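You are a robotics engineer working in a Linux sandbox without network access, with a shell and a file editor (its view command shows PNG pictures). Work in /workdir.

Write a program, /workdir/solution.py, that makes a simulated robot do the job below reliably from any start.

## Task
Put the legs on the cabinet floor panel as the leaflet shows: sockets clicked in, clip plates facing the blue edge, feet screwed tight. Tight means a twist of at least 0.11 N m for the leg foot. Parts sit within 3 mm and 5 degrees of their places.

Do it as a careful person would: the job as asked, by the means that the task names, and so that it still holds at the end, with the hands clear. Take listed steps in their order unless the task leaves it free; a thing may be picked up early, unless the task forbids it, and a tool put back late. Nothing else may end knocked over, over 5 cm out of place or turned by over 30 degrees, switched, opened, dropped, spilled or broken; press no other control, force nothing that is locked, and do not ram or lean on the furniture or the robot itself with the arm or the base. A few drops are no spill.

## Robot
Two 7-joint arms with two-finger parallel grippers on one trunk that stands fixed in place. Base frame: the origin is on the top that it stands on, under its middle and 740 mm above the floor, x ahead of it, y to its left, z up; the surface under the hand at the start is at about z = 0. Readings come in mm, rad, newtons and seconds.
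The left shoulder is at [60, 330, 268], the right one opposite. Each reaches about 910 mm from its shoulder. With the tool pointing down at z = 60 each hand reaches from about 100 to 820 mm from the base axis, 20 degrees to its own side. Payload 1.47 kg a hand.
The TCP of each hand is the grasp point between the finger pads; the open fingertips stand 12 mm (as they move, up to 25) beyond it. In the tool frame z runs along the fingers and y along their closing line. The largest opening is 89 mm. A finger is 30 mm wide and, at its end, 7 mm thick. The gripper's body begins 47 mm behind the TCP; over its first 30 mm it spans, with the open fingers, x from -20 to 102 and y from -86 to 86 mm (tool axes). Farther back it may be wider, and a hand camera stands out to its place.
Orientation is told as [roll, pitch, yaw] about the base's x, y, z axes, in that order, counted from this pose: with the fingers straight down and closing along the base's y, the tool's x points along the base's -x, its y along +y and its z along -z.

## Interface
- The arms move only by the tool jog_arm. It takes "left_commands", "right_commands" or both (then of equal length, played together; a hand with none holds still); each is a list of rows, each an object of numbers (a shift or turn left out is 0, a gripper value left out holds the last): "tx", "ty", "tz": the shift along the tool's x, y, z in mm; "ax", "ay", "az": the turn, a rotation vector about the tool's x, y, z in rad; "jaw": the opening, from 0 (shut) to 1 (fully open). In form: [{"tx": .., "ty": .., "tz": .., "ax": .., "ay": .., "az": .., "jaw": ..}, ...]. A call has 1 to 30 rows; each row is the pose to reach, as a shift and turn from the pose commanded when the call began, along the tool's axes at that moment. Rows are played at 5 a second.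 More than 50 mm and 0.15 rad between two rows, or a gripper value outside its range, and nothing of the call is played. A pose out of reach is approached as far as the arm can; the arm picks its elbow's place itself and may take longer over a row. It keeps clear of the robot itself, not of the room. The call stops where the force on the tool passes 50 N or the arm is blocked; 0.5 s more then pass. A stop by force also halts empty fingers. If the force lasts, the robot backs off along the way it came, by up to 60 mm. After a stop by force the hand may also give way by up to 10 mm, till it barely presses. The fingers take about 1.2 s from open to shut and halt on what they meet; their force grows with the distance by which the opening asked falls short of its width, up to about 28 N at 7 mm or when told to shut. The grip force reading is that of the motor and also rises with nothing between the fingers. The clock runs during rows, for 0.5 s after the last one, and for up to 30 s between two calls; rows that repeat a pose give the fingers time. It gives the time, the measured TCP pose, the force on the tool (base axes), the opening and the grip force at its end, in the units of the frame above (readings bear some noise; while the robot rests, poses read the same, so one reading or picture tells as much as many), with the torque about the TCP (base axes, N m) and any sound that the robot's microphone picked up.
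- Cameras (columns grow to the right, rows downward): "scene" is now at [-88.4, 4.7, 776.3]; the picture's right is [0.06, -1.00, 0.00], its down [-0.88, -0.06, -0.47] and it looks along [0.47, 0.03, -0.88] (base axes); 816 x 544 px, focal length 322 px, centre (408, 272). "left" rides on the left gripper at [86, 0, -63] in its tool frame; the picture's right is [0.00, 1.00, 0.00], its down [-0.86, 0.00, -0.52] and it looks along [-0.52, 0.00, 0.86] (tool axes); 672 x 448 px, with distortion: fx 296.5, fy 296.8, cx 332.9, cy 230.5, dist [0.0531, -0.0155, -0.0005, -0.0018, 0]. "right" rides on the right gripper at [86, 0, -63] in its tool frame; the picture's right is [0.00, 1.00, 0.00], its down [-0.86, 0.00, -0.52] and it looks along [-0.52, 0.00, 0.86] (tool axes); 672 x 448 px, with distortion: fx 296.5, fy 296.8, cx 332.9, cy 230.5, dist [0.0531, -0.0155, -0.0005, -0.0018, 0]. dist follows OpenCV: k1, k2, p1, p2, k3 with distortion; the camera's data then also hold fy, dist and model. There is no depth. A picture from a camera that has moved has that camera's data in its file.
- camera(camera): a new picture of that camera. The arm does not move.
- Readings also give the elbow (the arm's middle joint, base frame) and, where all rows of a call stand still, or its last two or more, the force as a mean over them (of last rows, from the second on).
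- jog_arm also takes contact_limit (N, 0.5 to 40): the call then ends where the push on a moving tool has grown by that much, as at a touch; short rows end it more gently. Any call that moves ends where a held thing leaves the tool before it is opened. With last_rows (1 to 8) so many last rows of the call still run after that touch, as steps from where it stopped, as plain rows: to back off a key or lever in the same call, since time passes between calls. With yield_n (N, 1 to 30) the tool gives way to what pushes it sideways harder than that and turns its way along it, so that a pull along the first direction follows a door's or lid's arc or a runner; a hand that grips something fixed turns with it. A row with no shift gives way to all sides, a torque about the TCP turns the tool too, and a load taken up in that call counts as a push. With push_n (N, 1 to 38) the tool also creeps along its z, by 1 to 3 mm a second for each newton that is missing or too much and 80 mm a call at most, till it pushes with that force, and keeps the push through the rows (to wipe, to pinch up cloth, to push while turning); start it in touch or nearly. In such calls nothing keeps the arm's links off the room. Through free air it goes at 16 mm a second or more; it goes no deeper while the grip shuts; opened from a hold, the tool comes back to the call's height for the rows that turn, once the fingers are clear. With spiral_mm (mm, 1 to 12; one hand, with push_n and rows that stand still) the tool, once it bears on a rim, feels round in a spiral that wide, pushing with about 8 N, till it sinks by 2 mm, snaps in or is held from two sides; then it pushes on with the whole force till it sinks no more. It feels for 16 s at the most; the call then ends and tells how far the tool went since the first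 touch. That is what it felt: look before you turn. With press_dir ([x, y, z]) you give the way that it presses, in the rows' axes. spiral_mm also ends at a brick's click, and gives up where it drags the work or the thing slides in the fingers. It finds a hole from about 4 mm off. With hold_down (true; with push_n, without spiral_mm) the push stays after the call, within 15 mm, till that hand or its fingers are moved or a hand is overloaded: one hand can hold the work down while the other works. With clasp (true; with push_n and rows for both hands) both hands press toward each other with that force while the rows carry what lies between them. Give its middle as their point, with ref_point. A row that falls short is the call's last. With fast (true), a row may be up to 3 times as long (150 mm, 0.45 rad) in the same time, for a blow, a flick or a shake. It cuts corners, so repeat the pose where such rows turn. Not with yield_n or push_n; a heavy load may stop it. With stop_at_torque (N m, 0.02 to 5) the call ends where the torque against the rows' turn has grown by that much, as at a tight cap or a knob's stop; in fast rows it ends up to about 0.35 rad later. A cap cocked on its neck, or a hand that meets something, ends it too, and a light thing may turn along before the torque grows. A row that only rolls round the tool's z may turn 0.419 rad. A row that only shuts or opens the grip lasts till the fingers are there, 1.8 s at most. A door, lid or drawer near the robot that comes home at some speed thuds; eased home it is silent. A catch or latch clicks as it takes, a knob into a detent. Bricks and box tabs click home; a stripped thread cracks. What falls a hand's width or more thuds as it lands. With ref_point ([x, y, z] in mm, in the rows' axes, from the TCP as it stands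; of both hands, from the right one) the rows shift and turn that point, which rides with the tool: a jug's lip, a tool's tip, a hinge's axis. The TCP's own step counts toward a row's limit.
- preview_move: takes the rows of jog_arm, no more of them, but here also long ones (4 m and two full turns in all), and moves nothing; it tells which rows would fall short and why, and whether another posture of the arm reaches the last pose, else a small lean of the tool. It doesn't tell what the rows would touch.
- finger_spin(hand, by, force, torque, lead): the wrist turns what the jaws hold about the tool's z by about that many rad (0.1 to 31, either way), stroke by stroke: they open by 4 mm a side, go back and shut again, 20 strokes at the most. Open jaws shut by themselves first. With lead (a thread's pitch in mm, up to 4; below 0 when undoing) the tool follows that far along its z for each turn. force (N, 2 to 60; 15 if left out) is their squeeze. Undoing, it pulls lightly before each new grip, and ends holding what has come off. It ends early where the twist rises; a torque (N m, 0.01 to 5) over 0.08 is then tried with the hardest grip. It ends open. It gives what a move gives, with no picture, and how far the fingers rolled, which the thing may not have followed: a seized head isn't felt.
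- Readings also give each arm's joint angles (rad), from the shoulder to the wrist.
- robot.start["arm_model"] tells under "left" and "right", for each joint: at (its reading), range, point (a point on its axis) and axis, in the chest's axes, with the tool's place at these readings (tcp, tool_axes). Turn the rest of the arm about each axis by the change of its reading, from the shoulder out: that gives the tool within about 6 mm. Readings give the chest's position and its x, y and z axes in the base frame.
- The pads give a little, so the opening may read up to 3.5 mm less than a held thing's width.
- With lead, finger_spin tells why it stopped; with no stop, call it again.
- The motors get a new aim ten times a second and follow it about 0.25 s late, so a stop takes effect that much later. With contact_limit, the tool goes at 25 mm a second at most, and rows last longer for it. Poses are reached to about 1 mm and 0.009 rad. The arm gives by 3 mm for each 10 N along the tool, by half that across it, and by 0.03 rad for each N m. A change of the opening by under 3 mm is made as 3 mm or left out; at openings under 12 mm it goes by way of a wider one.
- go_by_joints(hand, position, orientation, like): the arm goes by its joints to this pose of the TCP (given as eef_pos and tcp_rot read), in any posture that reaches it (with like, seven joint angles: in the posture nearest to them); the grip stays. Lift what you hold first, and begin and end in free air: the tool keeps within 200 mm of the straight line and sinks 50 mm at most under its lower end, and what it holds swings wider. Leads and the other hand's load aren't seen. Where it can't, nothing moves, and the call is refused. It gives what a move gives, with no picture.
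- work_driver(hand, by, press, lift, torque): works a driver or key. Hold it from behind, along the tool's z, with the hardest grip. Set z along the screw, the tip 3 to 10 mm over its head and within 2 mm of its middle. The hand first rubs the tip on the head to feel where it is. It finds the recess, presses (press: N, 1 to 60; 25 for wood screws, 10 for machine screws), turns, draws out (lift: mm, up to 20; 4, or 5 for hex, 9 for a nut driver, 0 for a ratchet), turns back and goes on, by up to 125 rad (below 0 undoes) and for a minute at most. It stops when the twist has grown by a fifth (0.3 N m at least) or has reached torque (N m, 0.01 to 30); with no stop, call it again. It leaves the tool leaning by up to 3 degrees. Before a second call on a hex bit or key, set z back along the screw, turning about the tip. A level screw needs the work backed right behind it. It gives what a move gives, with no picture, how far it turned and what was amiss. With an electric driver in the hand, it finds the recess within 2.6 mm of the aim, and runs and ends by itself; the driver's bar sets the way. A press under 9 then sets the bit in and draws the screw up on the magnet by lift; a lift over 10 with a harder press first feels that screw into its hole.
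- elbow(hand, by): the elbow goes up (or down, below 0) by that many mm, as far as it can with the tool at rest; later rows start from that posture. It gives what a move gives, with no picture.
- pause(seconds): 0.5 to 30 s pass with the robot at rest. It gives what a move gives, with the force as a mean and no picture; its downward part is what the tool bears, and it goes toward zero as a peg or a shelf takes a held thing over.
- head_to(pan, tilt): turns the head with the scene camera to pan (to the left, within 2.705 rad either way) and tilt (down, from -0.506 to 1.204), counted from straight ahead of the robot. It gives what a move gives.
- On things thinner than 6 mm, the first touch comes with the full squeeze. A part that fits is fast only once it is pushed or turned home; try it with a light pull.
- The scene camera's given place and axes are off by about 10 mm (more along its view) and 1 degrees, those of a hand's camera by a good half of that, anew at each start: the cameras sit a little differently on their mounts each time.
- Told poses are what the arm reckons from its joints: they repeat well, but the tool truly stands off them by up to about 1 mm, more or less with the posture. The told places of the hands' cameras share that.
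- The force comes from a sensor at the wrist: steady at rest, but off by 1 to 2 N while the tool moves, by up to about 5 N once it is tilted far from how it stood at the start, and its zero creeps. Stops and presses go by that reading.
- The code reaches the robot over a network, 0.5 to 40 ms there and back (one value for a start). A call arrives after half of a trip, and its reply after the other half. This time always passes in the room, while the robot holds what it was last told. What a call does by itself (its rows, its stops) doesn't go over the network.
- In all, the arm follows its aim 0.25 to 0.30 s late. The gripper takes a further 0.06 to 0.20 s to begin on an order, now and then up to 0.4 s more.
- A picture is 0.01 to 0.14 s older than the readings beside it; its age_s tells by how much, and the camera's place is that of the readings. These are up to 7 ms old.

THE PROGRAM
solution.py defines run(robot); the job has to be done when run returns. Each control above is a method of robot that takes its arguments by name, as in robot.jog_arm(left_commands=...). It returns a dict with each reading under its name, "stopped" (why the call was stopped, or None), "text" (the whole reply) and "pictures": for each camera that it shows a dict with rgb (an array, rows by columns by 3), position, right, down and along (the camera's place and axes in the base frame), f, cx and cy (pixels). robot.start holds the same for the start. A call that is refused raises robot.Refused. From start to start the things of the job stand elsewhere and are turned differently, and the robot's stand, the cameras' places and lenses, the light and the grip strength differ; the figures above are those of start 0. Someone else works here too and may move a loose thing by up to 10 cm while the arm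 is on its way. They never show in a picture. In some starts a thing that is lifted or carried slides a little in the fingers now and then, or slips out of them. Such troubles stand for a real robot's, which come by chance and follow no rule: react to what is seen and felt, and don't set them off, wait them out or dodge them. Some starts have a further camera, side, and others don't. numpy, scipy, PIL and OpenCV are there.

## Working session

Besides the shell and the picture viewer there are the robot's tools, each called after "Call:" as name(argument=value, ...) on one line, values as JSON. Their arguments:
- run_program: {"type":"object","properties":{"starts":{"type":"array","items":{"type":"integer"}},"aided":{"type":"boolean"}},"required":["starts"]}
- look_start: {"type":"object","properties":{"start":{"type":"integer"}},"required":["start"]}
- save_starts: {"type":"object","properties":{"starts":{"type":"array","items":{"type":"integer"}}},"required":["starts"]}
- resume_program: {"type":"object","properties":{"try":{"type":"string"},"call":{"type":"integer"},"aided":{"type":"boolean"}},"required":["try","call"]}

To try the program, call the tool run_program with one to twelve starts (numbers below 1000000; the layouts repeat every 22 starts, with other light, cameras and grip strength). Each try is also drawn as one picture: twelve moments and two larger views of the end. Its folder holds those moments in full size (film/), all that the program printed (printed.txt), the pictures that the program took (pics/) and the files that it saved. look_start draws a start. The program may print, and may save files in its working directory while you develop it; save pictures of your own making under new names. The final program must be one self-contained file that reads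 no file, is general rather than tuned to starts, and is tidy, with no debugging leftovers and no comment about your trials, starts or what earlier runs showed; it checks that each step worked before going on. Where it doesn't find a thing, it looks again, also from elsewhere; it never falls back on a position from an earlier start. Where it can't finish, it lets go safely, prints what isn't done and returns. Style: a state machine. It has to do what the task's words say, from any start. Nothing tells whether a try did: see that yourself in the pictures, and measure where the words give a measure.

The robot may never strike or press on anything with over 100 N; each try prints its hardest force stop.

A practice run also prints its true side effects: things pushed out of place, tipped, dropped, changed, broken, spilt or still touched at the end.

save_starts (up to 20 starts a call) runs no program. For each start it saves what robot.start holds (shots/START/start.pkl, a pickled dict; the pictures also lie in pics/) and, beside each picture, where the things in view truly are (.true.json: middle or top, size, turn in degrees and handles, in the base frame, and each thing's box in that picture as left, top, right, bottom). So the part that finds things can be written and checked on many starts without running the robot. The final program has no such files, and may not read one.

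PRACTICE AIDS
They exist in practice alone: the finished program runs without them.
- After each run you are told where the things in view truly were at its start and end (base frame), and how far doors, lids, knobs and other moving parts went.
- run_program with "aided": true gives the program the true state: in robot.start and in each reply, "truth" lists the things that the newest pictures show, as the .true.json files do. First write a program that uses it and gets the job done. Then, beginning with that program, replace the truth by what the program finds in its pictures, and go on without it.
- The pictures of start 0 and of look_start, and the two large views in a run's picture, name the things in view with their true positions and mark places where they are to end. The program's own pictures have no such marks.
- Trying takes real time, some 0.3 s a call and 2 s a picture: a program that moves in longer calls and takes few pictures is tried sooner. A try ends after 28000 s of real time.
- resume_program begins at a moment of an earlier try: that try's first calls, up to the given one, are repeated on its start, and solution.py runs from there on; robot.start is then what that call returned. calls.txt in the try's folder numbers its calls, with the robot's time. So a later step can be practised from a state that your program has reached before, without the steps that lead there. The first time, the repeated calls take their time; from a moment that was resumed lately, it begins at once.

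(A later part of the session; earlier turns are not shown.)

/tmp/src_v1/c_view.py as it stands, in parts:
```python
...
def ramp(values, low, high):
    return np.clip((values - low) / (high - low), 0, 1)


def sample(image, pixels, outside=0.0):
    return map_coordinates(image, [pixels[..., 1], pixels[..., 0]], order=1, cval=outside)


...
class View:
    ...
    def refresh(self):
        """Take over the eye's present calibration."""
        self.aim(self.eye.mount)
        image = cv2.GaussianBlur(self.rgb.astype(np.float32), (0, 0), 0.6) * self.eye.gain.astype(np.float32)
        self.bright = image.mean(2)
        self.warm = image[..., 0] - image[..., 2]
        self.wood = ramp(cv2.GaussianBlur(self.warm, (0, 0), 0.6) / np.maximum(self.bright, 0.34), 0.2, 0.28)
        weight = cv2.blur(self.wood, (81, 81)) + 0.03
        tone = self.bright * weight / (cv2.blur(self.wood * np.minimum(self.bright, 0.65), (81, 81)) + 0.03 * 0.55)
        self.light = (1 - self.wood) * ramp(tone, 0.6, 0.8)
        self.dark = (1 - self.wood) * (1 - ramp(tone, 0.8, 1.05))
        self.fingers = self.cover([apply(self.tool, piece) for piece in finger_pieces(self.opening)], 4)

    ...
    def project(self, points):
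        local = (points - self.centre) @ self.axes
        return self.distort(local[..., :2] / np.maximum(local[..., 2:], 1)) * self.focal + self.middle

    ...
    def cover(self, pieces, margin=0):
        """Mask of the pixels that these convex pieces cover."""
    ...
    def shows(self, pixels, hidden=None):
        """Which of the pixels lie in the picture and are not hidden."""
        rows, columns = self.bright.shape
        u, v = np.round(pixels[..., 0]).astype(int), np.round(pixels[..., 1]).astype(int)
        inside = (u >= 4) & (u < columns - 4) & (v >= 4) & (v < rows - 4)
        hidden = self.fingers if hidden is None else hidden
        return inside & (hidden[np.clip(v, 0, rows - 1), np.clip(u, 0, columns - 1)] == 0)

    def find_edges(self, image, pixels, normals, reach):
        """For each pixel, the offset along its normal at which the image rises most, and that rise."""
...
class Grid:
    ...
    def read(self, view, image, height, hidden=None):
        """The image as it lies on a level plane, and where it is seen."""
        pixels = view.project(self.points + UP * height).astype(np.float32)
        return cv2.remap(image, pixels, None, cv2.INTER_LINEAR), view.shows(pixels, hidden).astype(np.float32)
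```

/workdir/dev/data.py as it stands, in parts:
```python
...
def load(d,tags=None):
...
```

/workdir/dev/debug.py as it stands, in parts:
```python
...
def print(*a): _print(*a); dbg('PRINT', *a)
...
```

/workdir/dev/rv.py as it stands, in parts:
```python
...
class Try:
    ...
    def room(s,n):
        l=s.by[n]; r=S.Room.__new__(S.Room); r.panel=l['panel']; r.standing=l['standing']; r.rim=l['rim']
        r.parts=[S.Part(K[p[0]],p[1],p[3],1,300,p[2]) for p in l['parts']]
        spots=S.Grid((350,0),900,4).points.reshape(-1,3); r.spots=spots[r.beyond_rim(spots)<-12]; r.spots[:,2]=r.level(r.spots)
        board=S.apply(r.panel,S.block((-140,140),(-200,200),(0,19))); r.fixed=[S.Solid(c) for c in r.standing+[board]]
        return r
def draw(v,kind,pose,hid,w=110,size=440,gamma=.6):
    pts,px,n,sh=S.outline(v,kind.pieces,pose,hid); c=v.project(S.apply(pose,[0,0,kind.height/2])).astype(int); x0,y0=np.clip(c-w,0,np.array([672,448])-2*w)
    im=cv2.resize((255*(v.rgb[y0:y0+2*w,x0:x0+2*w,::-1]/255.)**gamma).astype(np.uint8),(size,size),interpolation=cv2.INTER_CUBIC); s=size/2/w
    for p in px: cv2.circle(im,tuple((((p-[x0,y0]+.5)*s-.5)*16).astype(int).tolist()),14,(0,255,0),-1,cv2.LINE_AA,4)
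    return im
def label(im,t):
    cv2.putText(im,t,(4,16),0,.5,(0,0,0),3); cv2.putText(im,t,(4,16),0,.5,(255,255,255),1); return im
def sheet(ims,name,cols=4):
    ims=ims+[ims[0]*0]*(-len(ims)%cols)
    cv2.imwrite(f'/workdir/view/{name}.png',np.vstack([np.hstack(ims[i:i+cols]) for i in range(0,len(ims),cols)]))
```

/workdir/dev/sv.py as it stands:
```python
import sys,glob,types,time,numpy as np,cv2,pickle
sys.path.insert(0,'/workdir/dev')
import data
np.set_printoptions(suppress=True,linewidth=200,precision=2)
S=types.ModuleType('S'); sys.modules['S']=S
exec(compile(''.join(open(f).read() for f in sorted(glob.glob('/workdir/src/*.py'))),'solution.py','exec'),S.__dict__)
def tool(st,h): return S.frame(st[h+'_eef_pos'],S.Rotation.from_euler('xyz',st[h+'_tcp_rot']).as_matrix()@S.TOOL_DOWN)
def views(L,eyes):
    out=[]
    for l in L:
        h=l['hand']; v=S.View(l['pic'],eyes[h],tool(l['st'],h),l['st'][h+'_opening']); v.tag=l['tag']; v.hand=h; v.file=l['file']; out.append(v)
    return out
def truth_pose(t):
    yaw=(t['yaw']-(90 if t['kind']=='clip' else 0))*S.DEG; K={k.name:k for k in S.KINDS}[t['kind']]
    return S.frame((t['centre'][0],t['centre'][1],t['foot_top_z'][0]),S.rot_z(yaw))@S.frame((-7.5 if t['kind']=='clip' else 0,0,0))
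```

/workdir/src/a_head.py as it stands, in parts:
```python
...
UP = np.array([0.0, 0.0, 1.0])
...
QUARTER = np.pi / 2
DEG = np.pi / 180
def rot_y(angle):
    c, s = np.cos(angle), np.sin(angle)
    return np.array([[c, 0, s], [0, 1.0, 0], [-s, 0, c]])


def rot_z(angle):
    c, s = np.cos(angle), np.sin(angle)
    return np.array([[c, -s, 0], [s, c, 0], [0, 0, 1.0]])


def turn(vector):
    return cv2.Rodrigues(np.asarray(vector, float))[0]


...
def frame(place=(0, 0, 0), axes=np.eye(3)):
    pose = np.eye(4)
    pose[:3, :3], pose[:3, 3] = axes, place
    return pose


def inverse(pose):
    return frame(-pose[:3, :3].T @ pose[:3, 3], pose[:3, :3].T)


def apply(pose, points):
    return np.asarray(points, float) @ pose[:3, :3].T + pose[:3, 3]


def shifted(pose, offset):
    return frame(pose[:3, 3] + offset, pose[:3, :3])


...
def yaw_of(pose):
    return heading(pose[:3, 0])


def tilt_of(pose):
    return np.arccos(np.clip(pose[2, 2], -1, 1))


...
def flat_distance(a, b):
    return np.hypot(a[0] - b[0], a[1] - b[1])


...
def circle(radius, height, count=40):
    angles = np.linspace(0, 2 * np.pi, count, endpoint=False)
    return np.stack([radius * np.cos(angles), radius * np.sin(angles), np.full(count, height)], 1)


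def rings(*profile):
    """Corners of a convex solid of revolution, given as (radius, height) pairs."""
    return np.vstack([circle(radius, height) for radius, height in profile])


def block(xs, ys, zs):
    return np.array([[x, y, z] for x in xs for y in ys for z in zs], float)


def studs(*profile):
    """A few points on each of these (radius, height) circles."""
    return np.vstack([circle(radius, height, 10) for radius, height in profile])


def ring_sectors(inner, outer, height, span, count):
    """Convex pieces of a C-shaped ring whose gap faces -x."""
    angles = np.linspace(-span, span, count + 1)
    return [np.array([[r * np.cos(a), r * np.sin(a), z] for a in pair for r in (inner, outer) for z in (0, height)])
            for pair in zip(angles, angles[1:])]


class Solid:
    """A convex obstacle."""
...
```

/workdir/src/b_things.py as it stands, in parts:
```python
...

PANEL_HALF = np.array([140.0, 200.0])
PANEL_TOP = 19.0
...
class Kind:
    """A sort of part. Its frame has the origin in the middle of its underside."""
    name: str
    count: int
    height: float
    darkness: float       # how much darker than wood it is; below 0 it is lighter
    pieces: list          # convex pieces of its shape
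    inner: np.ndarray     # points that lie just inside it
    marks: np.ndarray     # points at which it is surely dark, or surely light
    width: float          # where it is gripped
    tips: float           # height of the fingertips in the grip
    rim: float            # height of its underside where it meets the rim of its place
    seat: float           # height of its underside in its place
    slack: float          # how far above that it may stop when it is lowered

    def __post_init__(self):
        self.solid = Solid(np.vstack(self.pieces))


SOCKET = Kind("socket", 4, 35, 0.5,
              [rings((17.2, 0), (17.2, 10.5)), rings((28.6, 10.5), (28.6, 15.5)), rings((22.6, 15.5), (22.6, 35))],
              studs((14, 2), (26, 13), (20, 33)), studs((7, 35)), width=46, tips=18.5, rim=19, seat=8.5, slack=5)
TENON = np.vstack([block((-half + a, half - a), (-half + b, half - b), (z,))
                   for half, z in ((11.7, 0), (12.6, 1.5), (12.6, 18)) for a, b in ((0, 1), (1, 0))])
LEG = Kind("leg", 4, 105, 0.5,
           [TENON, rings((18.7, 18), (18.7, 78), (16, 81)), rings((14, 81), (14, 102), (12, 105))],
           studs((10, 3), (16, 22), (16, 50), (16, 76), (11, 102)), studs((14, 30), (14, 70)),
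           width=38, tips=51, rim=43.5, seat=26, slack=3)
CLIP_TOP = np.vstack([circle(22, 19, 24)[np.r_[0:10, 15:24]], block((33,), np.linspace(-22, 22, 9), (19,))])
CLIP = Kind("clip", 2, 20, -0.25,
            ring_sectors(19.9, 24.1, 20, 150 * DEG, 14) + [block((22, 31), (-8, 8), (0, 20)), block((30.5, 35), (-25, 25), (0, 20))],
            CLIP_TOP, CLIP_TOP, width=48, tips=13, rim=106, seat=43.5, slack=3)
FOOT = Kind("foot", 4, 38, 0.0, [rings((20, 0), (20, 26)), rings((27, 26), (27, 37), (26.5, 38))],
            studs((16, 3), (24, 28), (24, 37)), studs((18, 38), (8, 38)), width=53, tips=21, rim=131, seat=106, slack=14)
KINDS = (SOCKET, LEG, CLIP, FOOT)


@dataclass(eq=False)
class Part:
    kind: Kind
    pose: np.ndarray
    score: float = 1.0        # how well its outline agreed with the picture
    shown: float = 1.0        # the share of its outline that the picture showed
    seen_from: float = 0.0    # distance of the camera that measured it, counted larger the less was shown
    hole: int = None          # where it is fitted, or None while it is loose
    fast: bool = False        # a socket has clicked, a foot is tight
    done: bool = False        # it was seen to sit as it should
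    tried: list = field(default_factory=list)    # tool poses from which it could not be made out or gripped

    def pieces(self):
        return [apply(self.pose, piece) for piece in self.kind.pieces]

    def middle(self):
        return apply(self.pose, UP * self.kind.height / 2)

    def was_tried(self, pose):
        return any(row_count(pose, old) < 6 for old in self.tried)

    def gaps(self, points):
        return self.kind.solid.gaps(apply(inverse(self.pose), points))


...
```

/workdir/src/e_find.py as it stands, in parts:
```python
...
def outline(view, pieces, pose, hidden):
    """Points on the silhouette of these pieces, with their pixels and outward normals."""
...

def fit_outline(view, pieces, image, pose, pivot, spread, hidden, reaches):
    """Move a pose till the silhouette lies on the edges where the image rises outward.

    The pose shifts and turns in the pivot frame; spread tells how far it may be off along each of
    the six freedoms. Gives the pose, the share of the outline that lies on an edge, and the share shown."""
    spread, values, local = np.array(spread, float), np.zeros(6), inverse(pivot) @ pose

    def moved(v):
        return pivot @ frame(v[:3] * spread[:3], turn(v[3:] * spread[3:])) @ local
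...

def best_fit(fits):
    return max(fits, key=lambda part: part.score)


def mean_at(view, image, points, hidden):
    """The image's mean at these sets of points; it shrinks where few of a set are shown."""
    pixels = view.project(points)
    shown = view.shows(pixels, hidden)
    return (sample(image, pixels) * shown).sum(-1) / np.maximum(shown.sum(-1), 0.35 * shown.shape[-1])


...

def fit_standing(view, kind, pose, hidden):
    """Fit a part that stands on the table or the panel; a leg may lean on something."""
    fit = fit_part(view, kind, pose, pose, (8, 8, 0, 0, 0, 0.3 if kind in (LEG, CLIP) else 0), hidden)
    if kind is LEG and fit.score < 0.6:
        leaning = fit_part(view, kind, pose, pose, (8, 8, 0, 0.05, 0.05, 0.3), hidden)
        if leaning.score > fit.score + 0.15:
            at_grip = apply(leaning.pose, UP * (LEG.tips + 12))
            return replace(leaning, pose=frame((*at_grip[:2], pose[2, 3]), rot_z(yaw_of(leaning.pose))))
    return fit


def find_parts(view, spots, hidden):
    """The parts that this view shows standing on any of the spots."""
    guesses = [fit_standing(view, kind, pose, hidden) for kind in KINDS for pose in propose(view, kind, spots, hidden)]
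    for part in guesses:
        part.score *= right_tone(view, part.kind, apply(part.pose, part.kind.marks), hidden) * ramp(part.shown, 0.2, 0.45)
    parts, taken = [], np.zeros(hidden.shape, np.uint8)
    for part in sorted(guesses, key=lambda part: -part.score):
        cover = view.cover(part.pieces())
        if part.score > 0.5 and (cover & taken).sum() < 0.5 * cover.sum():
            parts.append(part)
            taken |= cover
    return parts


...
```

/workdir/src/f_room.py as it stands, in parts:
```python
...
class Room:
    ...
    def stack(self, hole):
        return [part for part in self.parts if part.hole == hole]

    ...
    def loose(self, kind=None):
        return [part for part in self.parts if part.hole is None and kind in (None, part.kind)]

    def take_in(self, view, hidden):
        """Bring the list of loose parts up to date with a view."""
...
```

```bash
cd /workdir; cp -r src src_v26; python3 - <<'EOF'
import re
def sub(path, old, new, count=1):
    s = open(path).read()
    assert old in s, (path, old)
    open(path, 'w').write(s.replace(old, new) if count == 0 else s.replace(old, new, count))

s = open('src/e_find.py').read()
a, b = s.index('def fit_outline('), s.index('def best_fit(')
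s = s[:a] + '''def match_outline(view, hidden, kind, pose, reach):
    """Points of the outline, their normals, how far along those an edge was found and how sharp it is."""
    points, pixels, normals, shown = outline(view, kind.pieces, pose, hidden)
    offsets, rise = view.find_edges(view.warm + kind.darkness * view.bright, pixels, normals, reach)
    return points, normals, (pixels * normals).sum(1) + offsets, rise, shown


def fit_part(looks, kind, pose, pivot, spread, reaches=(8, 5, 3, 2.5)):
    """Move a pose till the part's outline lies on edges; the score is high where it does, with no wood inside.

    A look is a view with the mask of what is hidden in it. The pose shifts and turns in the pivot
    frame; spread tells how far it may be off along each of the six freedoms."""
    spread, values, local = np.array(spread, float), np.zeros(6), inverse(pivot) @ pose

    def moved(v):
        return pivot @ frame(v[:3] * spread[:3], turn(v[3:] * spread[3:])) @ local

    def misses(v):
        at = moved(v)
        return np.concatenate([(view.project(apply(at, points)) * normals).sum(1) - found
                               for (view, _), (points, normals, found, _, _) in zip(looks, matches)])

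    for reach in reaches:
        matches = [match_outline(view, hidden, kind, moved(values), reach) for view, hidden in looks]
        rise, shown = np.concatenate([match[3] for match in matches]), np.mean([match[4] for match in matches])
        if len(rise) < 12:
            return Part(kind, pose, 0.0, shown, np.inf)
        strength, miss = ramp(rise, 0.02, max(0.05, 0.6 * np.median(rise))), misses(values)
        slopes = np.stack([(misses(values + 0.01 * step) - miss) / 0.01 for step in np.eye(6)], 1)
        change = np.zeros(6)
        for scale in reach * np.array([1, 0.5, 0.25, 0.2, 0.2]):
            weight = 0.5 * strength / (1 + ((miss + slopes @ change) / scale) ** 2)
            change = -np.linalg.solve((slopes.T * weight) @ slopes + np.eye(6), slopes.T @ (weight * miss) + values)
        values = values + change
    pose, agreement = moved(values), np.mean(strength * ramp(-np.abs(misses(values)), -1.6, -0.8))
    not_wood = np.mean([mean_at(view, 1 - view.wood, apply(pose, kind.inner), view.fingers) for view, _ in looks])
    return Part(kind, pose, agreement * not_wood * ramp(shown, 0.1, 0.25), shown,
                np.linalg.norm(pose[:3, 3] - looks[0][0].centre) / max(shown, 0.05))


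''' + s[b:]
a, b = s.index('def fit_standing('), s.index('def find_parts(')
s = s[:a] + '''def fit_resting(view, kind, pose, hidden):
    """Fit a part that rests on the table or the panel; a standing leg may lean on something."""
    looks, upright = [(view, hidden)], tilt_of(pose) < UPRIGHT
    twist = 0 if upright and kind in (SOCKET, FOOT) else 0.3
    fit = fit_part(looks, kind, pose, frame(apply(pose, UP * kind.height / 2)), (8, 8, 0, 0, 0, twist))
    if kind is LEG and upright and fit.score < 0.6:
        leaning = fit_part(looks, kind, pose, pose, (8, 8, 0, 0.05, 0.05, twist))
        if leaning.score > fit.score + 0.15:
            at_grip = apply(leaning.pose, UP * (LEG.tips + 12))
            return replace(leaning, pose=frame((*at_grip[:2], pose[2, 3]), rot_z(yaw_of(leaning.pose))))
    return fit


''' + s[b:]
s = s.replace('fit_standing(', 'fit_resting(')
s = s.rstrip('\n') + '''


def find_lumps(looks, spots):
    """Places among the spots on which all the looks that show them agree that something lies."""
    points, votes, seen = spots + UP * 15, 0, 0
    for view, hidden in looks:
        pixels = view.project(points)
        shown = view.shows(pixels, hidden) & (np.linalg.norm(points - view.centre, axis=1) < 1.9 * view.centre[2])
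        votes, seen = votes + shown * sample(view.foreign, pixels), seen + shown
    filled, lumps = spots[(votes > 0.8 * seen) & (seen > 1)][:3000], []
    while len(filled):
        apart = np.linalg.norm(filled[:, None, :2] - filled[:, :2], axis=-1)
        core = apart[(apart < 25).sum(1).argmax()]
        if (core < 25).sum() < 22:
            break
        lump = filled[core < 25].mean(0)
        for _ in range(3):
            lump = filled[np.linalg.norm(filled - lump, axis=1) < 55].mean(0)
        lumps.append(lump)
        filled = filled[(np.linalg.norm(filled - lump, axis=1) > 55) & (core > 25)]
    return lumps


def fit_fallen(looks, kind, lump):
    """Fit a part that lies on this spot in any way."""
    def fit(pose, reaches):
        return fit_part(looks, kind, pose, frame(apply(pose, UP * kind.height / 2)), (10, 10, 8, 0.2, 0.2, 0.2), reaches)

    poses = [kind.resting(rot_z(yaw) @ lie, lump) for lie in kind.falls
             for yaw in np.arange(0, 360 if kind is CLIP or abs(lie[2, 2]) < 0.99 else 1, 20) * DEG]
    rough = sorted((fit(pose, (18, 10, 5)) for pose in poses), key=lambda part: -part.score)[:4]
    spins = (0, 30, 60) if kind is LEG else (0,)
    return best_fit(fit(part.pose @ frame(axes=rot_z(spin * DEG)), (8, 5, 3, 2.5)) for part in rough for spin in spins)


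'''
open('src/e_find.py', 'w').write(s)

s = open('src/b_things.py').read()
s = s.replace('''    slack: float          # how far above that it may stop when it is lowered

    def __post_init__(self):
        self.solid = Solid(np.vstack(self.pieces))
''', '''    slack: float          # how far above that it may stop when it is lowered
    falls: list           # its axes in the ways that it may come to lie after a fall
    lies: list            # its axes in the ways that it can be laid down, the nearest to upright first
    holds: list           # closing heading, middle and width of the grips that work from any side

    def __post_init__(self):
        self.corners = np.vstack(self.pieces)
        self.solid = Solid(self.corners)

    def resting(self, axes, spot):
        """Its pose when it rests on this spot with these axes."""
        middle = axes @ UP * self.height / 2
        return frame(spot - (middle[0], middle[1], (self.corners @ axes[2]).min()), axes)


def tilts(*degrees):
    return [rot_y(angle * DEG) for angle in degrees]


def round_holds(height, width):
    return [(closing * DEG, (0, 0, height), width) for closing in range(0, 180, 10)]
''')
a, b = s.index('SOCKET = Kind('), s.index('KINDS = ')
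s = s[:a] + '''SOCKET = Kind("socket", 4, 35, 0.5,
              [rings((17.2, 0), (17.2, 10.5)), rings((28.6, 10.5), (28.6, 15.5)), rings((22.6, 15.5), (22.6, 35))],
              studs((14, 2), (26, 13), (20, 33)), studs((7, 35)), width=46, tips=18.5, rim=19, seat=8.5, slack=5,
              falls=tilts(0, 40, 75, 107, 145, 180), lies=tilts(0, 18, 95, 180), holds=round_holds(13, 57))
TENON = np.vstack([block((-half + a, half - a), (-half + b, half - b), (z,))
                   for half, z in ((11.7, 0), (12.6, 1.5), (12.6, 18)) for a, b in ((0, 1), (1, 0))])
LEG = Kind("leg", 4, 105, 0.5,
           [TENON, rings((18.7, 18), (18.7, 78), (16, 81)), rings((14, 81), (14, 102), (12, 105))],
           studs((10, 3), (16, 22), (16, 50), (16, 76), (11, 102)), studs((14, 30), (14, 70)),
           width=38, tips=51, rim=43.5, seat=26, slack=3,
           falls=tilts(0, 65, 90, 115), lies=tilts(0, 90), holds=round_holds(55, 38))
CLIP_TOP = np.vstack([circle(22, 19, 24)[np.r_[0:10, 15:24]], block((33,), np.linspace(-22, 22, 9), (19,))])
ON_SIDE = turn((QUARTER, 0, 0))
CLIP = Kind("clip", 2, 20, -0.25,
            ring_sectors(19.9, 24.1, 20, 150 * DEG, 14)
            + [block((22, 31), (-8, 8), (0, 20)), block((30.5, 35), (-25, 25), (0, 20))],
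            CLIP_TOP, CLIP_TOP, width=48, tips=13, rim=106, seat=43.5, slack=3,
            falls=tilts(0, 90, -90) + [ON_SIDE], lies=tilts(0, 90) + [ON_SIDE],
            holds=[(QUARTER, (0, 0, 10), 48), (0, (7, 0, 10), 56)])
FOOT = Kind("foot", 4, 38, 0.0, [rings((20, 0), (20, 26)), rings((27, 26), (27, 37), (26.5, 38))],
            studs((16, 3), (24, 28), (24, 37)), studs((18, 38), (8, 38)), width=53, tips=21, rim=131, seat=106, slack=14,
            falls=tilts(0, 40, 75, 107, 145, 180), lies=tilts(0, 18, 95, 180), holds=round_holds(32, 53))
''' + s[b:]
s = s.replace('''    done: bool = False        # it was seen to sit as it should
''', '''    done: bool = False        # it was seen to sit as it should
    doubtful: bool = False    # what it is and how it lies has yet to be found out
''')
s = s.replace('''PANEL_HALF =''', '''UPRIGHT = 4 * DEG     # a part that is tilted more has to be set upright first
PANEL_HALF =''', 1)
open('src/b_things.py', 'w').write(s)
sub('src/c_view.py', "        self.fingers = self.cover(", "        self.foreign = 1 - self.wood\n        self.fingers = self.cover(")
EOF
cat > dev/t51.py <<'EOF'
from rv import *
NM={'cabinet leg':S.LEG,'leg socket':S.SOCKET,'leg foot':S.FOOT,'toe kick clip':S.CLIP}
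def hid(room,v):
    return room.hidden(v)|v.cover([p for q in room.loose() for p in q.pieces()],4)
for d in sorted(glob.glob('/workdir/runs/027_*')):
    tag=d.split('/')[-1]; T=Try(tag); tr,st=pickle.load(open(d+'/truths.pkl','rb'))
    ns=[l['n'] for l in T.log if l['state']=='sweep']; room=T.room(ns[0]); V=[T.view(n) for n in ns]; old=list(room.parts)
    for v in V: room.take_in(v,room.hidden(v))
    new=[p for p in room.parts if p not in old]; room.parts=[p for p in room.parts if p in old]
    t0=time.time(); L=S.find_lumps([(v,hid(room,v)) for v in V],room.spots)
    print(tag,f'{time.time()-t0:.1f}s new',[(p.kind.name,p.pose[:2,3].round().tolist(),round(p.score,2)) for p in new])
    used=set()
    for t in st:
        ds=[S.flat_distance(l,t['centre']) for l in L]; i=int(np.argmin(ds)) if ds else None
        print('   ',t['name'],t['centre'],t['tilt'],'lump at',ds and round(ds[i])); 
        if ds and ds[i]<40: used.add(i)
    print('    other lumps',[L[i].round().tolist() for i in range(len(L)) if i not in used])
EOF
cd dev; python3 t51.py
```

```text
027_start0 0.1s new [('clip', [252.0, -7.0], np.float64(0.92)), ('foot', [313.0, -110.0], np.float64(0.51))]
    cabinet leg [-222.0, 117.0, -721.0] 90 lump at 479
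    toe kick clip [248.0, -1.0, 29.0] 0 lump at 8
    leg foot [313.0, -104.0, 43.0] 75 lump at 5
    other lumps []
027_start1 0.1s new [('socket', [239.0, -62.0], np.float64(0.98)), ('clip', [307.0, -19.0], np.float64(0.98)), ('socket', [284.0, 68.0], np.float64(0.87))]
    cabinet leg [513.0, -193.0, 33.0] 88 lump at 9
    toe kick clip [305.0, -26.0, 29.0] 180 lump at 6
    leg socket [240.0, -62.0, 37.0] 0 lump at 7
    leg foot [286.0, 68.0, 38.0] 180 lump at 0
    other lumps [[238.0, -630.0, 0.0], [335.0, -630.0, 0.0]]
027_start2 0.1s new [('socket', [246.0, -22.0], np.float64(0.99)), ('clip', [354.0, -180.0], np.float64(0.9)), ('foot', [224.0, 163.0], np.float64(0.5))]
    toe kick clip [346.0, -175.0, 31.0] 177 lump at 15
    cabinet leg [380.0, 311.0, 19.0] 90 lump at 3
    leg foot [221.0, 166.0, 35.0] 50 lump at 3
    leg socket [248.0, -18.0, 37.0] 180 lump at 2
    other lumps []
027_start4 0.1s new [('clip', [366.0, 16.0], np.float64(0.98)), ('socket', [480.0, -252.0], np.float64(0.68))]
    toe kick clip [366.0, 23.0, 29.0] 0 lump at 9
    cabinet leg [155.0, 148.0, 19.0] 90 lump at 3
    leg foot [481.0, -256.0, 28.0] 156 lump at 3
    other lumps []
027_start5 0.1s new [('foot', [354.0, 220.0], np.float64(0.51))]
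    cabinet leg [370.0, 157.0, 38.0] 90 lump at 31
    leg foot [352.0, 222.0, 43.0] 75 lump at 26
    toe kick clip [230.0, -60.0, 46.0] 90 lump at 2
    other lumps []
027_start6 0.1s new [('socket', [87.0, -113.0], np.float64(1.0)), ('socket', [556.0, -318.0], np.float64(0.72))]
    other lumps [[86.0, -113.0, 0.0], [556.0, -319.0, 0.0], [659.0, 313.0, 0.0]]
027_start7 0.1s new [('socket', [317.0, -80.0], np.float64(0.83))]
    toe kick clip [535.0, 456.0, 10.0] 180 lump at 577
    leg foot [319.0, -79.0, 38.0] 180 lump at 0
    other lumps []
027_start8 0.1s new [('socket', [167.0, 162.0], np.float64(0.79))]
    other lumps [[165.0, 164.0, 0.0], [334.0, -106.0, 19.0], [331.0, 452.0, 0.0]]
```

```bash
cd /workdir/dev; cat > t52.py <<'EOF'
from rv import *
ims=[]
for tag,c in (('027_start8',None),('027_start7',(535,456,10))):
    T=Try(tag); ns=[l['n'] for l in T.log if l['state']=='sweep']; room=T.room(ns[0])
    c=np.array(c if c else S.apply(room.panel,(75,110,29)),float); print(c)
    for n in ns:
        v=T.view(n); p=v.project(c[None])
        if v.shows(p)[0] and np.linalg.norm(c-v.centre)<1.9*v.centre[2]:
            w=50; x0,y0=np.clip(p[0].astype(int)-w,0,np.array([672,448])-2*w)
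            h=room.hidden(v)|v.cover([q for P in room.loose() for q in P.pieces()],4)
            a=cv2.resize((255*(v.rgb[y0:y0+2*w,x0:x0+2*w,::-1]/255.)**.7).astype(np.uint8),(200,200),interpolation=cv2.INTER_CUBIC)
            b=np.dstack([v.foreign*255,v.foreign*255,np.maximum(v.foreign*255,h*120)]).astype(np.uint8); b[h>0,:2]//=2
            ims.append(label(np.vstack([a,cv2.resize(b[y0:y0+2*w,x0:x0+2*w],(200,200))]),f'{tag[9:]} {n}'))
sheet(ims,'a',7)
EOF
python3 t52.py
```

```text
[435.33 180.11  29.  ]
[535. 456.  10.]
```

View /workdir/view/a.png

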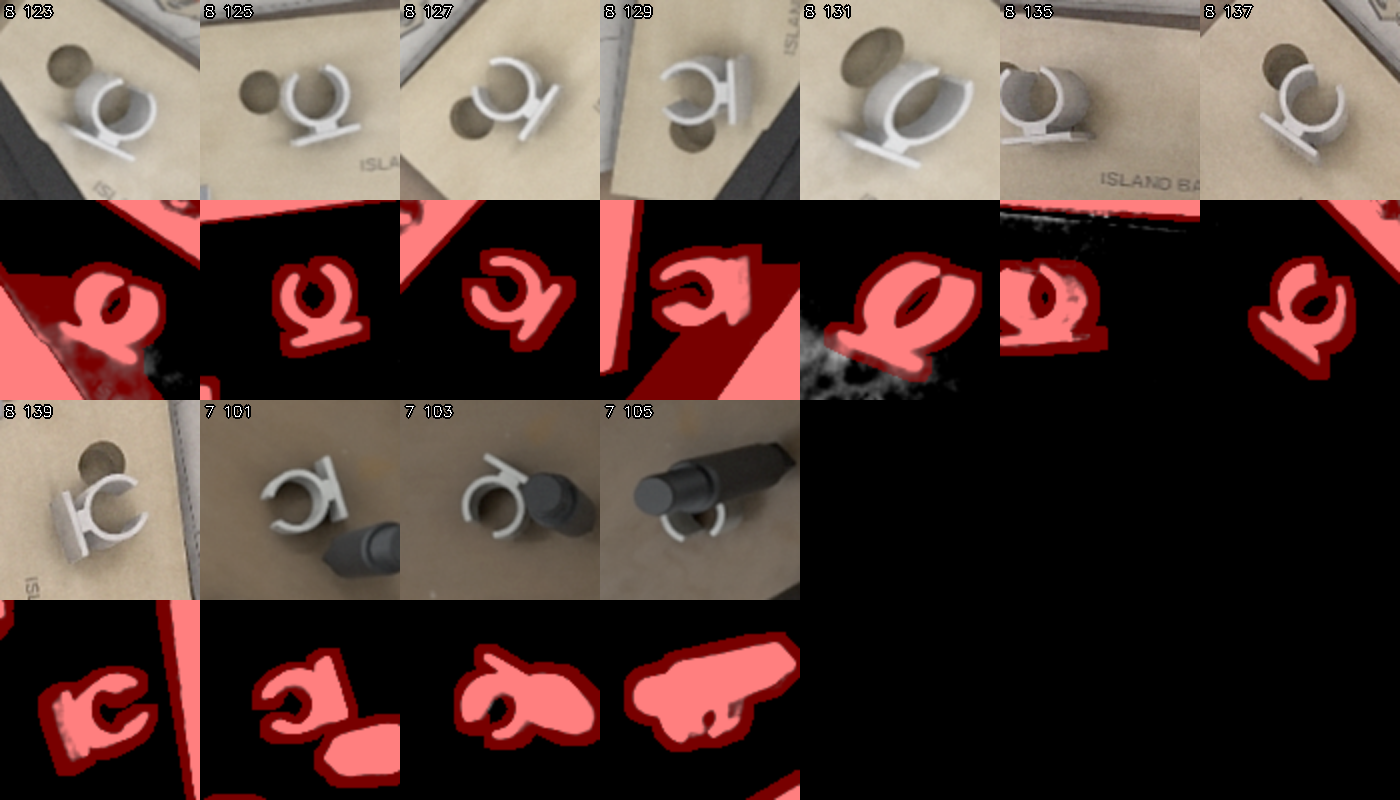

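```bash
cd /workdir/dev; cat > t53.py <<'EOF'
from rv import *
NM={'cabinet leg':S.LEG,'leg socket':S.SOCKET,'leg foot':S.FOOT,'toe kick clip':S.CLIP}
ims=[]
for d in sorted(glob.glob('/workdir/runs/027_*')):
    tag=d.split('/')[-1]; T=Try(tag); tr,st=pickle.load(open(d+'/truths.pkl','rb'))
    ns=[l['n'] for l in T.log if l['state']=='sweep']; room=T.room(ns[0])
    for n in ns:
        v=T.view(n); old=list(room.parts); room.take_in(v,room.hidden(v)); room.parts=[p for p in room.parts if p in old]
    room.parts=[p for p in room.parts if not any(S.flat_distance(p.middle(),t['centre'])<20 for t in st)]
    for i,t in enumerate(st):
        V=[T.view(l['n']) for l in T.log if l['state']==f'close{i}']
        if not V: continue
        c=np.array(t['centre']); dummy=S.Part(S.LEG,S.frame(c))
        looks=[(v,room.hidden(v,dummy)|v.cover([p for q in room.loose() for p in q.pieces()],3)) for v in V]
        lk2=[(v,h|room.hidden(v)) for v,h in looks]
        L=S.find_lumps(lk2,room.spots[np.linalg.norm(room.spots[:,:2]-c[:2],axis=1)<90]); lump=min(L,key=lambda l:S.flat_distance(l,c)); t0=time.time()
        F=[S.fit_fallen(looks,k,lump) for k in S.KINDS]; f=S.best_fit(F); mid=S.apply(f.pose,(7.5 if f.kind is S.CLIP else 0,0,f.kind.height/2))
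        print(tag[9:],i,NM[t['name']].name,'tilt',t['tilt'],f'lump {S.flat_distance(lump,c):.0f} ->',f.kind.name,f'tilt {S.tilt_of(f.pose)/S.DEG:.0f} err',(mid-c).round(1),[round(float(x.score),2) for x in F],f'{time.time()-t0:.0f}s',flush=True)
        for v,h in looks: ims.append(label(draw(v,f.kind,f.pose,h,w=100,size=170),f'{tag[9:]}.{i}'))
sheet(ims,'a',9)
EOF
python3 t53.py
```

```text
0 1 clip tilt 0 lump 9 -> clip tilt 1 err [ 0.1 -0.   0.3] [0.18, 0.1, 0.74, 0.15] 7s
0 2 foot tilt 75 lump 6 -> foot tilt 75 err [-0.  -0.9  0.7] [0.37, 0.17, 0.3, 0.82] 8s
1 0 leg tilt 88 lump 5 -> leg tilt 88 err [-0.8  0.8 -0.6] [0.3, 0.81, 0.19, 0.18] 8s
1 1 clip tilt 180 lump 57 -> socket tilt 0 err [-66.1 -36.2   7.4] [0.87, 0.16, 0.15, 0.44] 7s
1 2 socket tilt 0 lump 5 -> socket tilt 0 err [-1.   0.  -0.4] [0.88, 0.16, 0.23, 0.57] 7s
1 3 foot tilt 180 lump 1 -> foot tilt 180 err [-0.  -0.2  0.4] [0.52, 0.15, 0.29, 0.92] 8s
2 0 clip tilt 177 lump 8 -> clip tilt 3 err [-0.4 -0.5  0.4] [0.14, 0.13, 0.66, 0.18] 8s
2 1 leg tilt 90 lump 4 -> leg tilt 90 err [ 0.2 -0.4  0. ] [0.27, 0.92, 0.22, 0.23] 7s
2 2 foot tilt 50 lump 2 -> foot tilt 50 err [ 0.2 -1.1 -0.3] [0.31, 0.13, 0.26, 0.9] 8s
2 3 socket tilt 180 lump 2 -> socket tilt 180 err [ 0.  -1.6 -0.5] [0.91, 0.14, 0.22, 0.51] 7s
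4 0 clip tilt 0 lump 11 -> clip tilt 54 err [ 0.9  9.1 18.1] [0.26, 0.09, 0.27, 0.19] 7s
4 1 leg tilt 90 lump 3 -> leg tilt 90 err [ 0.3 -0.1  0.2] [0.18, 0.86, 0.17, 0.13] 8s
4 2 foot tilt 156 lump 6 -> foot tilt 155 err [-0.6 -0.   1. ] [0.48, 0.21, 0.26, 0.77] 8s
5 0 leg tilt 90 lump 29 -> leg tilt 90 err [ 14.2 -11.5   0. ] [0.23, 0.33, 0.11, 0.16] 8s
5 1 foot tilt 75 lump 25 -> foot tilt 107 err [ 3.4 -4.4 -3.5] [0.19, 0.2, 0.17, 0.29] 8s
5 2 clip tilt 90 lump 2 -> clip tilt 90 err [-0.7  0.6 -0.9] [0.17, 0.13, 0.82, 0.14] 8s
7 0 clip tilt 180 lump 5 -> clip tilt 1 err [ 0.6 -0.2  0.2] [0.22, 0.19, 0.76, 0.27] 7s
7 1 foot tilt 180 lump 1 -> foot tilt 180 err [ 0.4 -0.7  0.1] [0.63, 0.22, 0.27, 0.98] 7s
```

```bash
cd /workdir; python3 - <<'EOF'
s = open('src/e_find.py').read()
a = s.index('def fit_fallen(')
s = s[:a] + '''def fit_fallen(looks, kind, near):
    """Fit a part that lies in any way, somewhere near this place."""
    def fit(pose, reaches):
        return fit_part(looks, kind, pose, frame(apply(pose, UP * kind.height / 2)), (10, 10, 8, 0.2, 0.2, 0.2), reaches)

    def filled(points):
        return np.mean([sample(image, view.project(points), 0.7).mean(-1) for view, image in images], 0)

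    images = [(view, cv2.GaussianBlur(np.where(hidden, 0.7, 1 - view.wood), (0, 0), 3)) for view, hidden in looks]
    spots = block(np.arange(-42, 43, 7), np.arange(-42, 43, 7), (0, PANEL_TOP / 2, PANEL_TOP)) + (*near[:2], 0)
    corners, guesses = kind.corners[::len(kind.corners) // 40], []
    for lie in kind.falls:
        for yaw in np.arange(0, 360 if kind is CLIP or abs(lie[2, 2]) < 0.99 else 1, 20) * DEG:
            pose = kind.resting(rot_z(yaw) @ lie, np.zeros(3))
            scores = filled(spots[:, None] + apply(pose, corners))
            guesses.append((scores.max(), shifted(pose, spots[scores.argmax()])))
    guesses.sort(key=lambda guess: -guess[0])
    rough = sorted((fit(pose, (14, 8, 5)) for _, pose in guesses[:24]), key=lambda part: -part.score)[:4]
    spins = (0, 30, 60) if kind is LEG else (0,)
    return best_fit(fit(part.pose @ frame(axes=rot_z(spin * DEG)), (8, 5, 3, 2.5)) for part in rough for spin in spins)


'''
open('src/e_find.py', 'w').write(s)
s = open('dev/t53.py').read()
s = s.replace("L=S.find_lumps(lk2,room.spots[np.linalg.norm(room.spots[:,:2]-c[:2],axis=1)<90]); lump=min(L,key=lambda l:S.flat_distance(l,c));", "lump=c+np.random.default_rng(i).uniform(-18,18,3);")
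open('dev/t53.py', 'w').write(s)
EOF
cd dev; python3 t53.py
```

```text
0 1 clip tilt 0 lump 16 -> clip tilt 1 err [ 0.1 -0.   0.3] [0.22, 0.1, 0.74, 0.18] 4s
0 2 foot tilt 75 lump 11 -> foot tilt 75 err [-0.  -0.9  0.7] [0.36, 0.16, 0.3, 0.82] 4s
1 0 leg tilt 88 lump 10 -> leg tilt 88 err [-0.8  0.8 -0.6] [0.27, 0.81, 0.25, 0.17] 4s
1 1 clip tilt 180 lump 16 -> clip tilt 1 err [-0.6 -0.7  0. ] [0.21, 0.16, 0.74, 0.36] 4s
1 2 socket tilt 0 lump 11 -> socket tilt 0 err [-1.   0.1 -0.4] [0.88, 0.13, 0.23, 0.57] 4s
1 3 foot tilt 180 lump 18 -> foot tilt 180 err [-0.  -0.2  0.4] [0.55, 0.1, 0.25, 0.92] 4s
2 0 clip tilt 177 lump 10 -> clip tilt 3 err [-0.4 -0.5  0.4] [0.18, 0.16, 0.66, 0.14] 4s
2 1 leg tilt 90 lump 16 -> leg tilt 90 err [ 0.2 -0.3 -0. ] [0.25, 0.92, 0.2, 0.2] 4s
2 2 foot tilt 50 lump 11 -> foot tilt 50 err [ 0.2 -1.1 -0.3] [0.31, 0.11, 0.25, 0.89] 5s
2 3 socket tilt 180 lump 18 -> foot tilt 2 err [ -0.   -1.6 -10. ] [0.48, 0.1, 0.23, 0.51] 4s
4 0 clip tilt 0 lump 10 -> clip tilt 1 err [0.1 0.7 0.1] [0.25, 0.09, 0.62, 0.17] 4s
4 1 leg tilt 90 lump 16 -> leg tilt 90 err [ 0.3 -0.1  0.2] [0.17, 0.86, 0.17, 0.12] 5s
4 2 foot tilt 156 lump 11 -> foot tilt 155 err [-0.5 -0.   1. ] [0.4, 0.24, 0.27, 0.77] 4s
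5 0 leg tilt 90 lump 10 -> leg tilt 90 err [-0.3 -0.2 -0.2] [0.19, 0.73, 0.15, 0.17] 4s
5 1 foot tilt 75 lump 16 -> foot tilt 75 err [-0.5 -0.4  0.8] [0.31, 0.2, 0.23, 0.78] 5s
5 2 clip tilt 90 lump 11 -> clip tilt 90 err [-0.7  0.6 -0.9] [0.19, 0.18, 0.82, 0.19] 4s
7 0 clip tilt 180 lump 10 -> clip tilt 1 err [ 0.6 -0.2  0.2] [0.2, 0.22, 0.76, 0.24] 4s
7 1 foot tilt 180 lump 16 -> foot tilt 180 err [ 0.4 -0.7  0.1] [0.53, 0.2, 0.25, 0.98] 4s
```

```bash
cd /workdir; python3 - <<'EOF'
s = open('src/e_find.py').read()
a = s.index('def fit_fallen(')
s = s[:a] + '''def fit_fallen(looks, kind, near):
    """Fit a part that lies in any way, somewhere near this place."""
    images = [(view, cv2.GaussianBlur(np.where(hidden, 0.7, 1 - view.wood), (0, 0), 3)) for view, hidden in looks]
    spots = block(np.arange(-42, 43, 7), np.arange(-42, 43, 7), (0, PANEL_TOP / 2, PANEL_TOP)) + (*near[:2], 0)

    def guess(axes):
        pose = kind.resting(axes, np.zeros(3))
        points = spots[:, None] + apply(pose, kind.corners[::len(kind.corners) // 40])
        scores = np.mean([sample(image, view.project(points), 0.7).mean(-1) for view, image in images], 0)
        return Part(kind, shifted(pose, spots[scores.argmax()]), scores.max())

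    def fit(part, reaches, spin=0):
        pose = part.pose @ frame(axes=rot_z(spin * DEG))
        return fit_part(looks, kind, pose, frame(part.middle()), (10, 10, 8, 0.2, 0.2, 0.2), reaches)

    rough = []
    for lie in kind.falls:
        yaws = np.arange(0, 360 if kind is CLIP or abs(lie[2, 2]) < 0.99 else 1, 20) * DEG
        rough += [fit(part, (14, 8, 5)) for part in ranked(guess(rot_z(yaw) @ lie) for yaw in yaws)[:7]]
    return ranked(fit(part, (8, 5, 3, 2.5), spin) for part in ranked(rough)[:4]
                  for spin in ((0, 30, 60) if kind is LEG else (0,)))[0]


'''
s = s.replace('''def best_fit(fits):
    return max(fits, key=lambda part: part.score)
''', '''def ranked(parts):
    return sorted(parts, key=lambda part: -part.score)
''').replace("for part in sorted(guesses, key=lambda part: -part.score):", "for part in ranked(guesses):")
open('src/e_find.py', 'w').write(s)
s = open('dev/t53.py').read().replace("S.best_fit(F)", "S.ranked(F)[0]")
open('dev/t53.py', 'w').write(s)
EOF
cd dev; python3 t53.py
```

```text
0 1 clip tilt 0 lump 16 -> clip tilt 1 err [ 0.1 -0.   0.3] [0.22, 0.1, 0.74, 0.18] 5s
0 2 foot tilt 75 lump 11 -> foot tilt 75 err [-0.  -0.9  0.7] [0.36, 0.17, 0.3, 0.82] 5s
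1 0 leg tilt 88 lump 10 -> leg tilt 88 err [-0.8  0.8 -0.6] [0.27, 0.81, 0.25, 0.17] 5s
1 1 clip tilt 180 lump 16 -> clip tilt 1 err [-0.6 -0.7  0. ] [0.25, 0.16, 0.74, 0.43] 5s
1 2 socket tilt 0 lump 11 -> socket tilt 0 err [-1.   0.1 -0.4] [0.88, 0.16, 0.23, 0.57] 5s
1 3 foot tilt 180 lump 18 -> foot tilt 180 err [-0.  -0.2  0.4] [0.56, 0.15, 0.25, 0.92] 5s
2 0 clip tilt 177 lump 10 -> clip tilt 3 err [-0.4 -0.5  0.4] [0.19, 0.16, 0.66, 0.32] 5s
2 1 leg tilt 90 lump 16 -> leg tilt 90 err [ 0.2 -0.3 -0. ] [0.25, 0.92, 0.2, 0.2] 5s
2 2 foot tilt 50 lump 11 -> foot tilt 50 err [ 0.2 -1.1 -0.3] [0.32, 0.15, 0.25, 0.89] 5s
2 3 socket tilt 180 lump 18 -> socket tilt 180 err [-0.  -1.6 -0.5] [0.91, 0.14, 0.23, 0.51] 5s
4 0 clip tilt 0 lump 10 -> clip tilt 1 err [0.1 0.7 0.1] [0.25, 0.08, 0.62, 0.17] 5s
4 1 leg tilt 90 lump 16 -> leg tilt 90 err [ 0.3 -0.1  0.2] [0.17, 0.86, 0.17, 0.13] 5s
4 2 foot tilt 156 lump 11 -> foot tilt 155 err [-0.5 -0.   1. ] [0.39, 0.24, 0.23, 0.77] 5s
5 0 leg tilt 90 lump 10 -> leg tilt 90 err [-0.3 -0.2 -0.2] [0.22, 0.73, 0.15, 0.17] 5s
5 1 foot tilt 75 lump 16 -> foot tilt 13 err [ 3.4  0.6 -2.8] [0.32, 0.2, 0.23, 0.4] 5s
5 2 clip tilt 90 lump 11 -> clip tilt 90 err [-0.7  0.6 -0.9] [0.19, 0.18, 0.82, 0.19] 5s
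7 0 clip tilt 180 lump 10 -> clip tilt 1 err [ 0.6 -0.2  0.2] [0.2, 0.22, 0.76, 0.24] 5s
7 1 foot tilt 180 lump 16 -> foot tilt 180 err [ 0.4 -0.7  0.1] [0.63, 0.2, 0.26, 0.98] 4s
```

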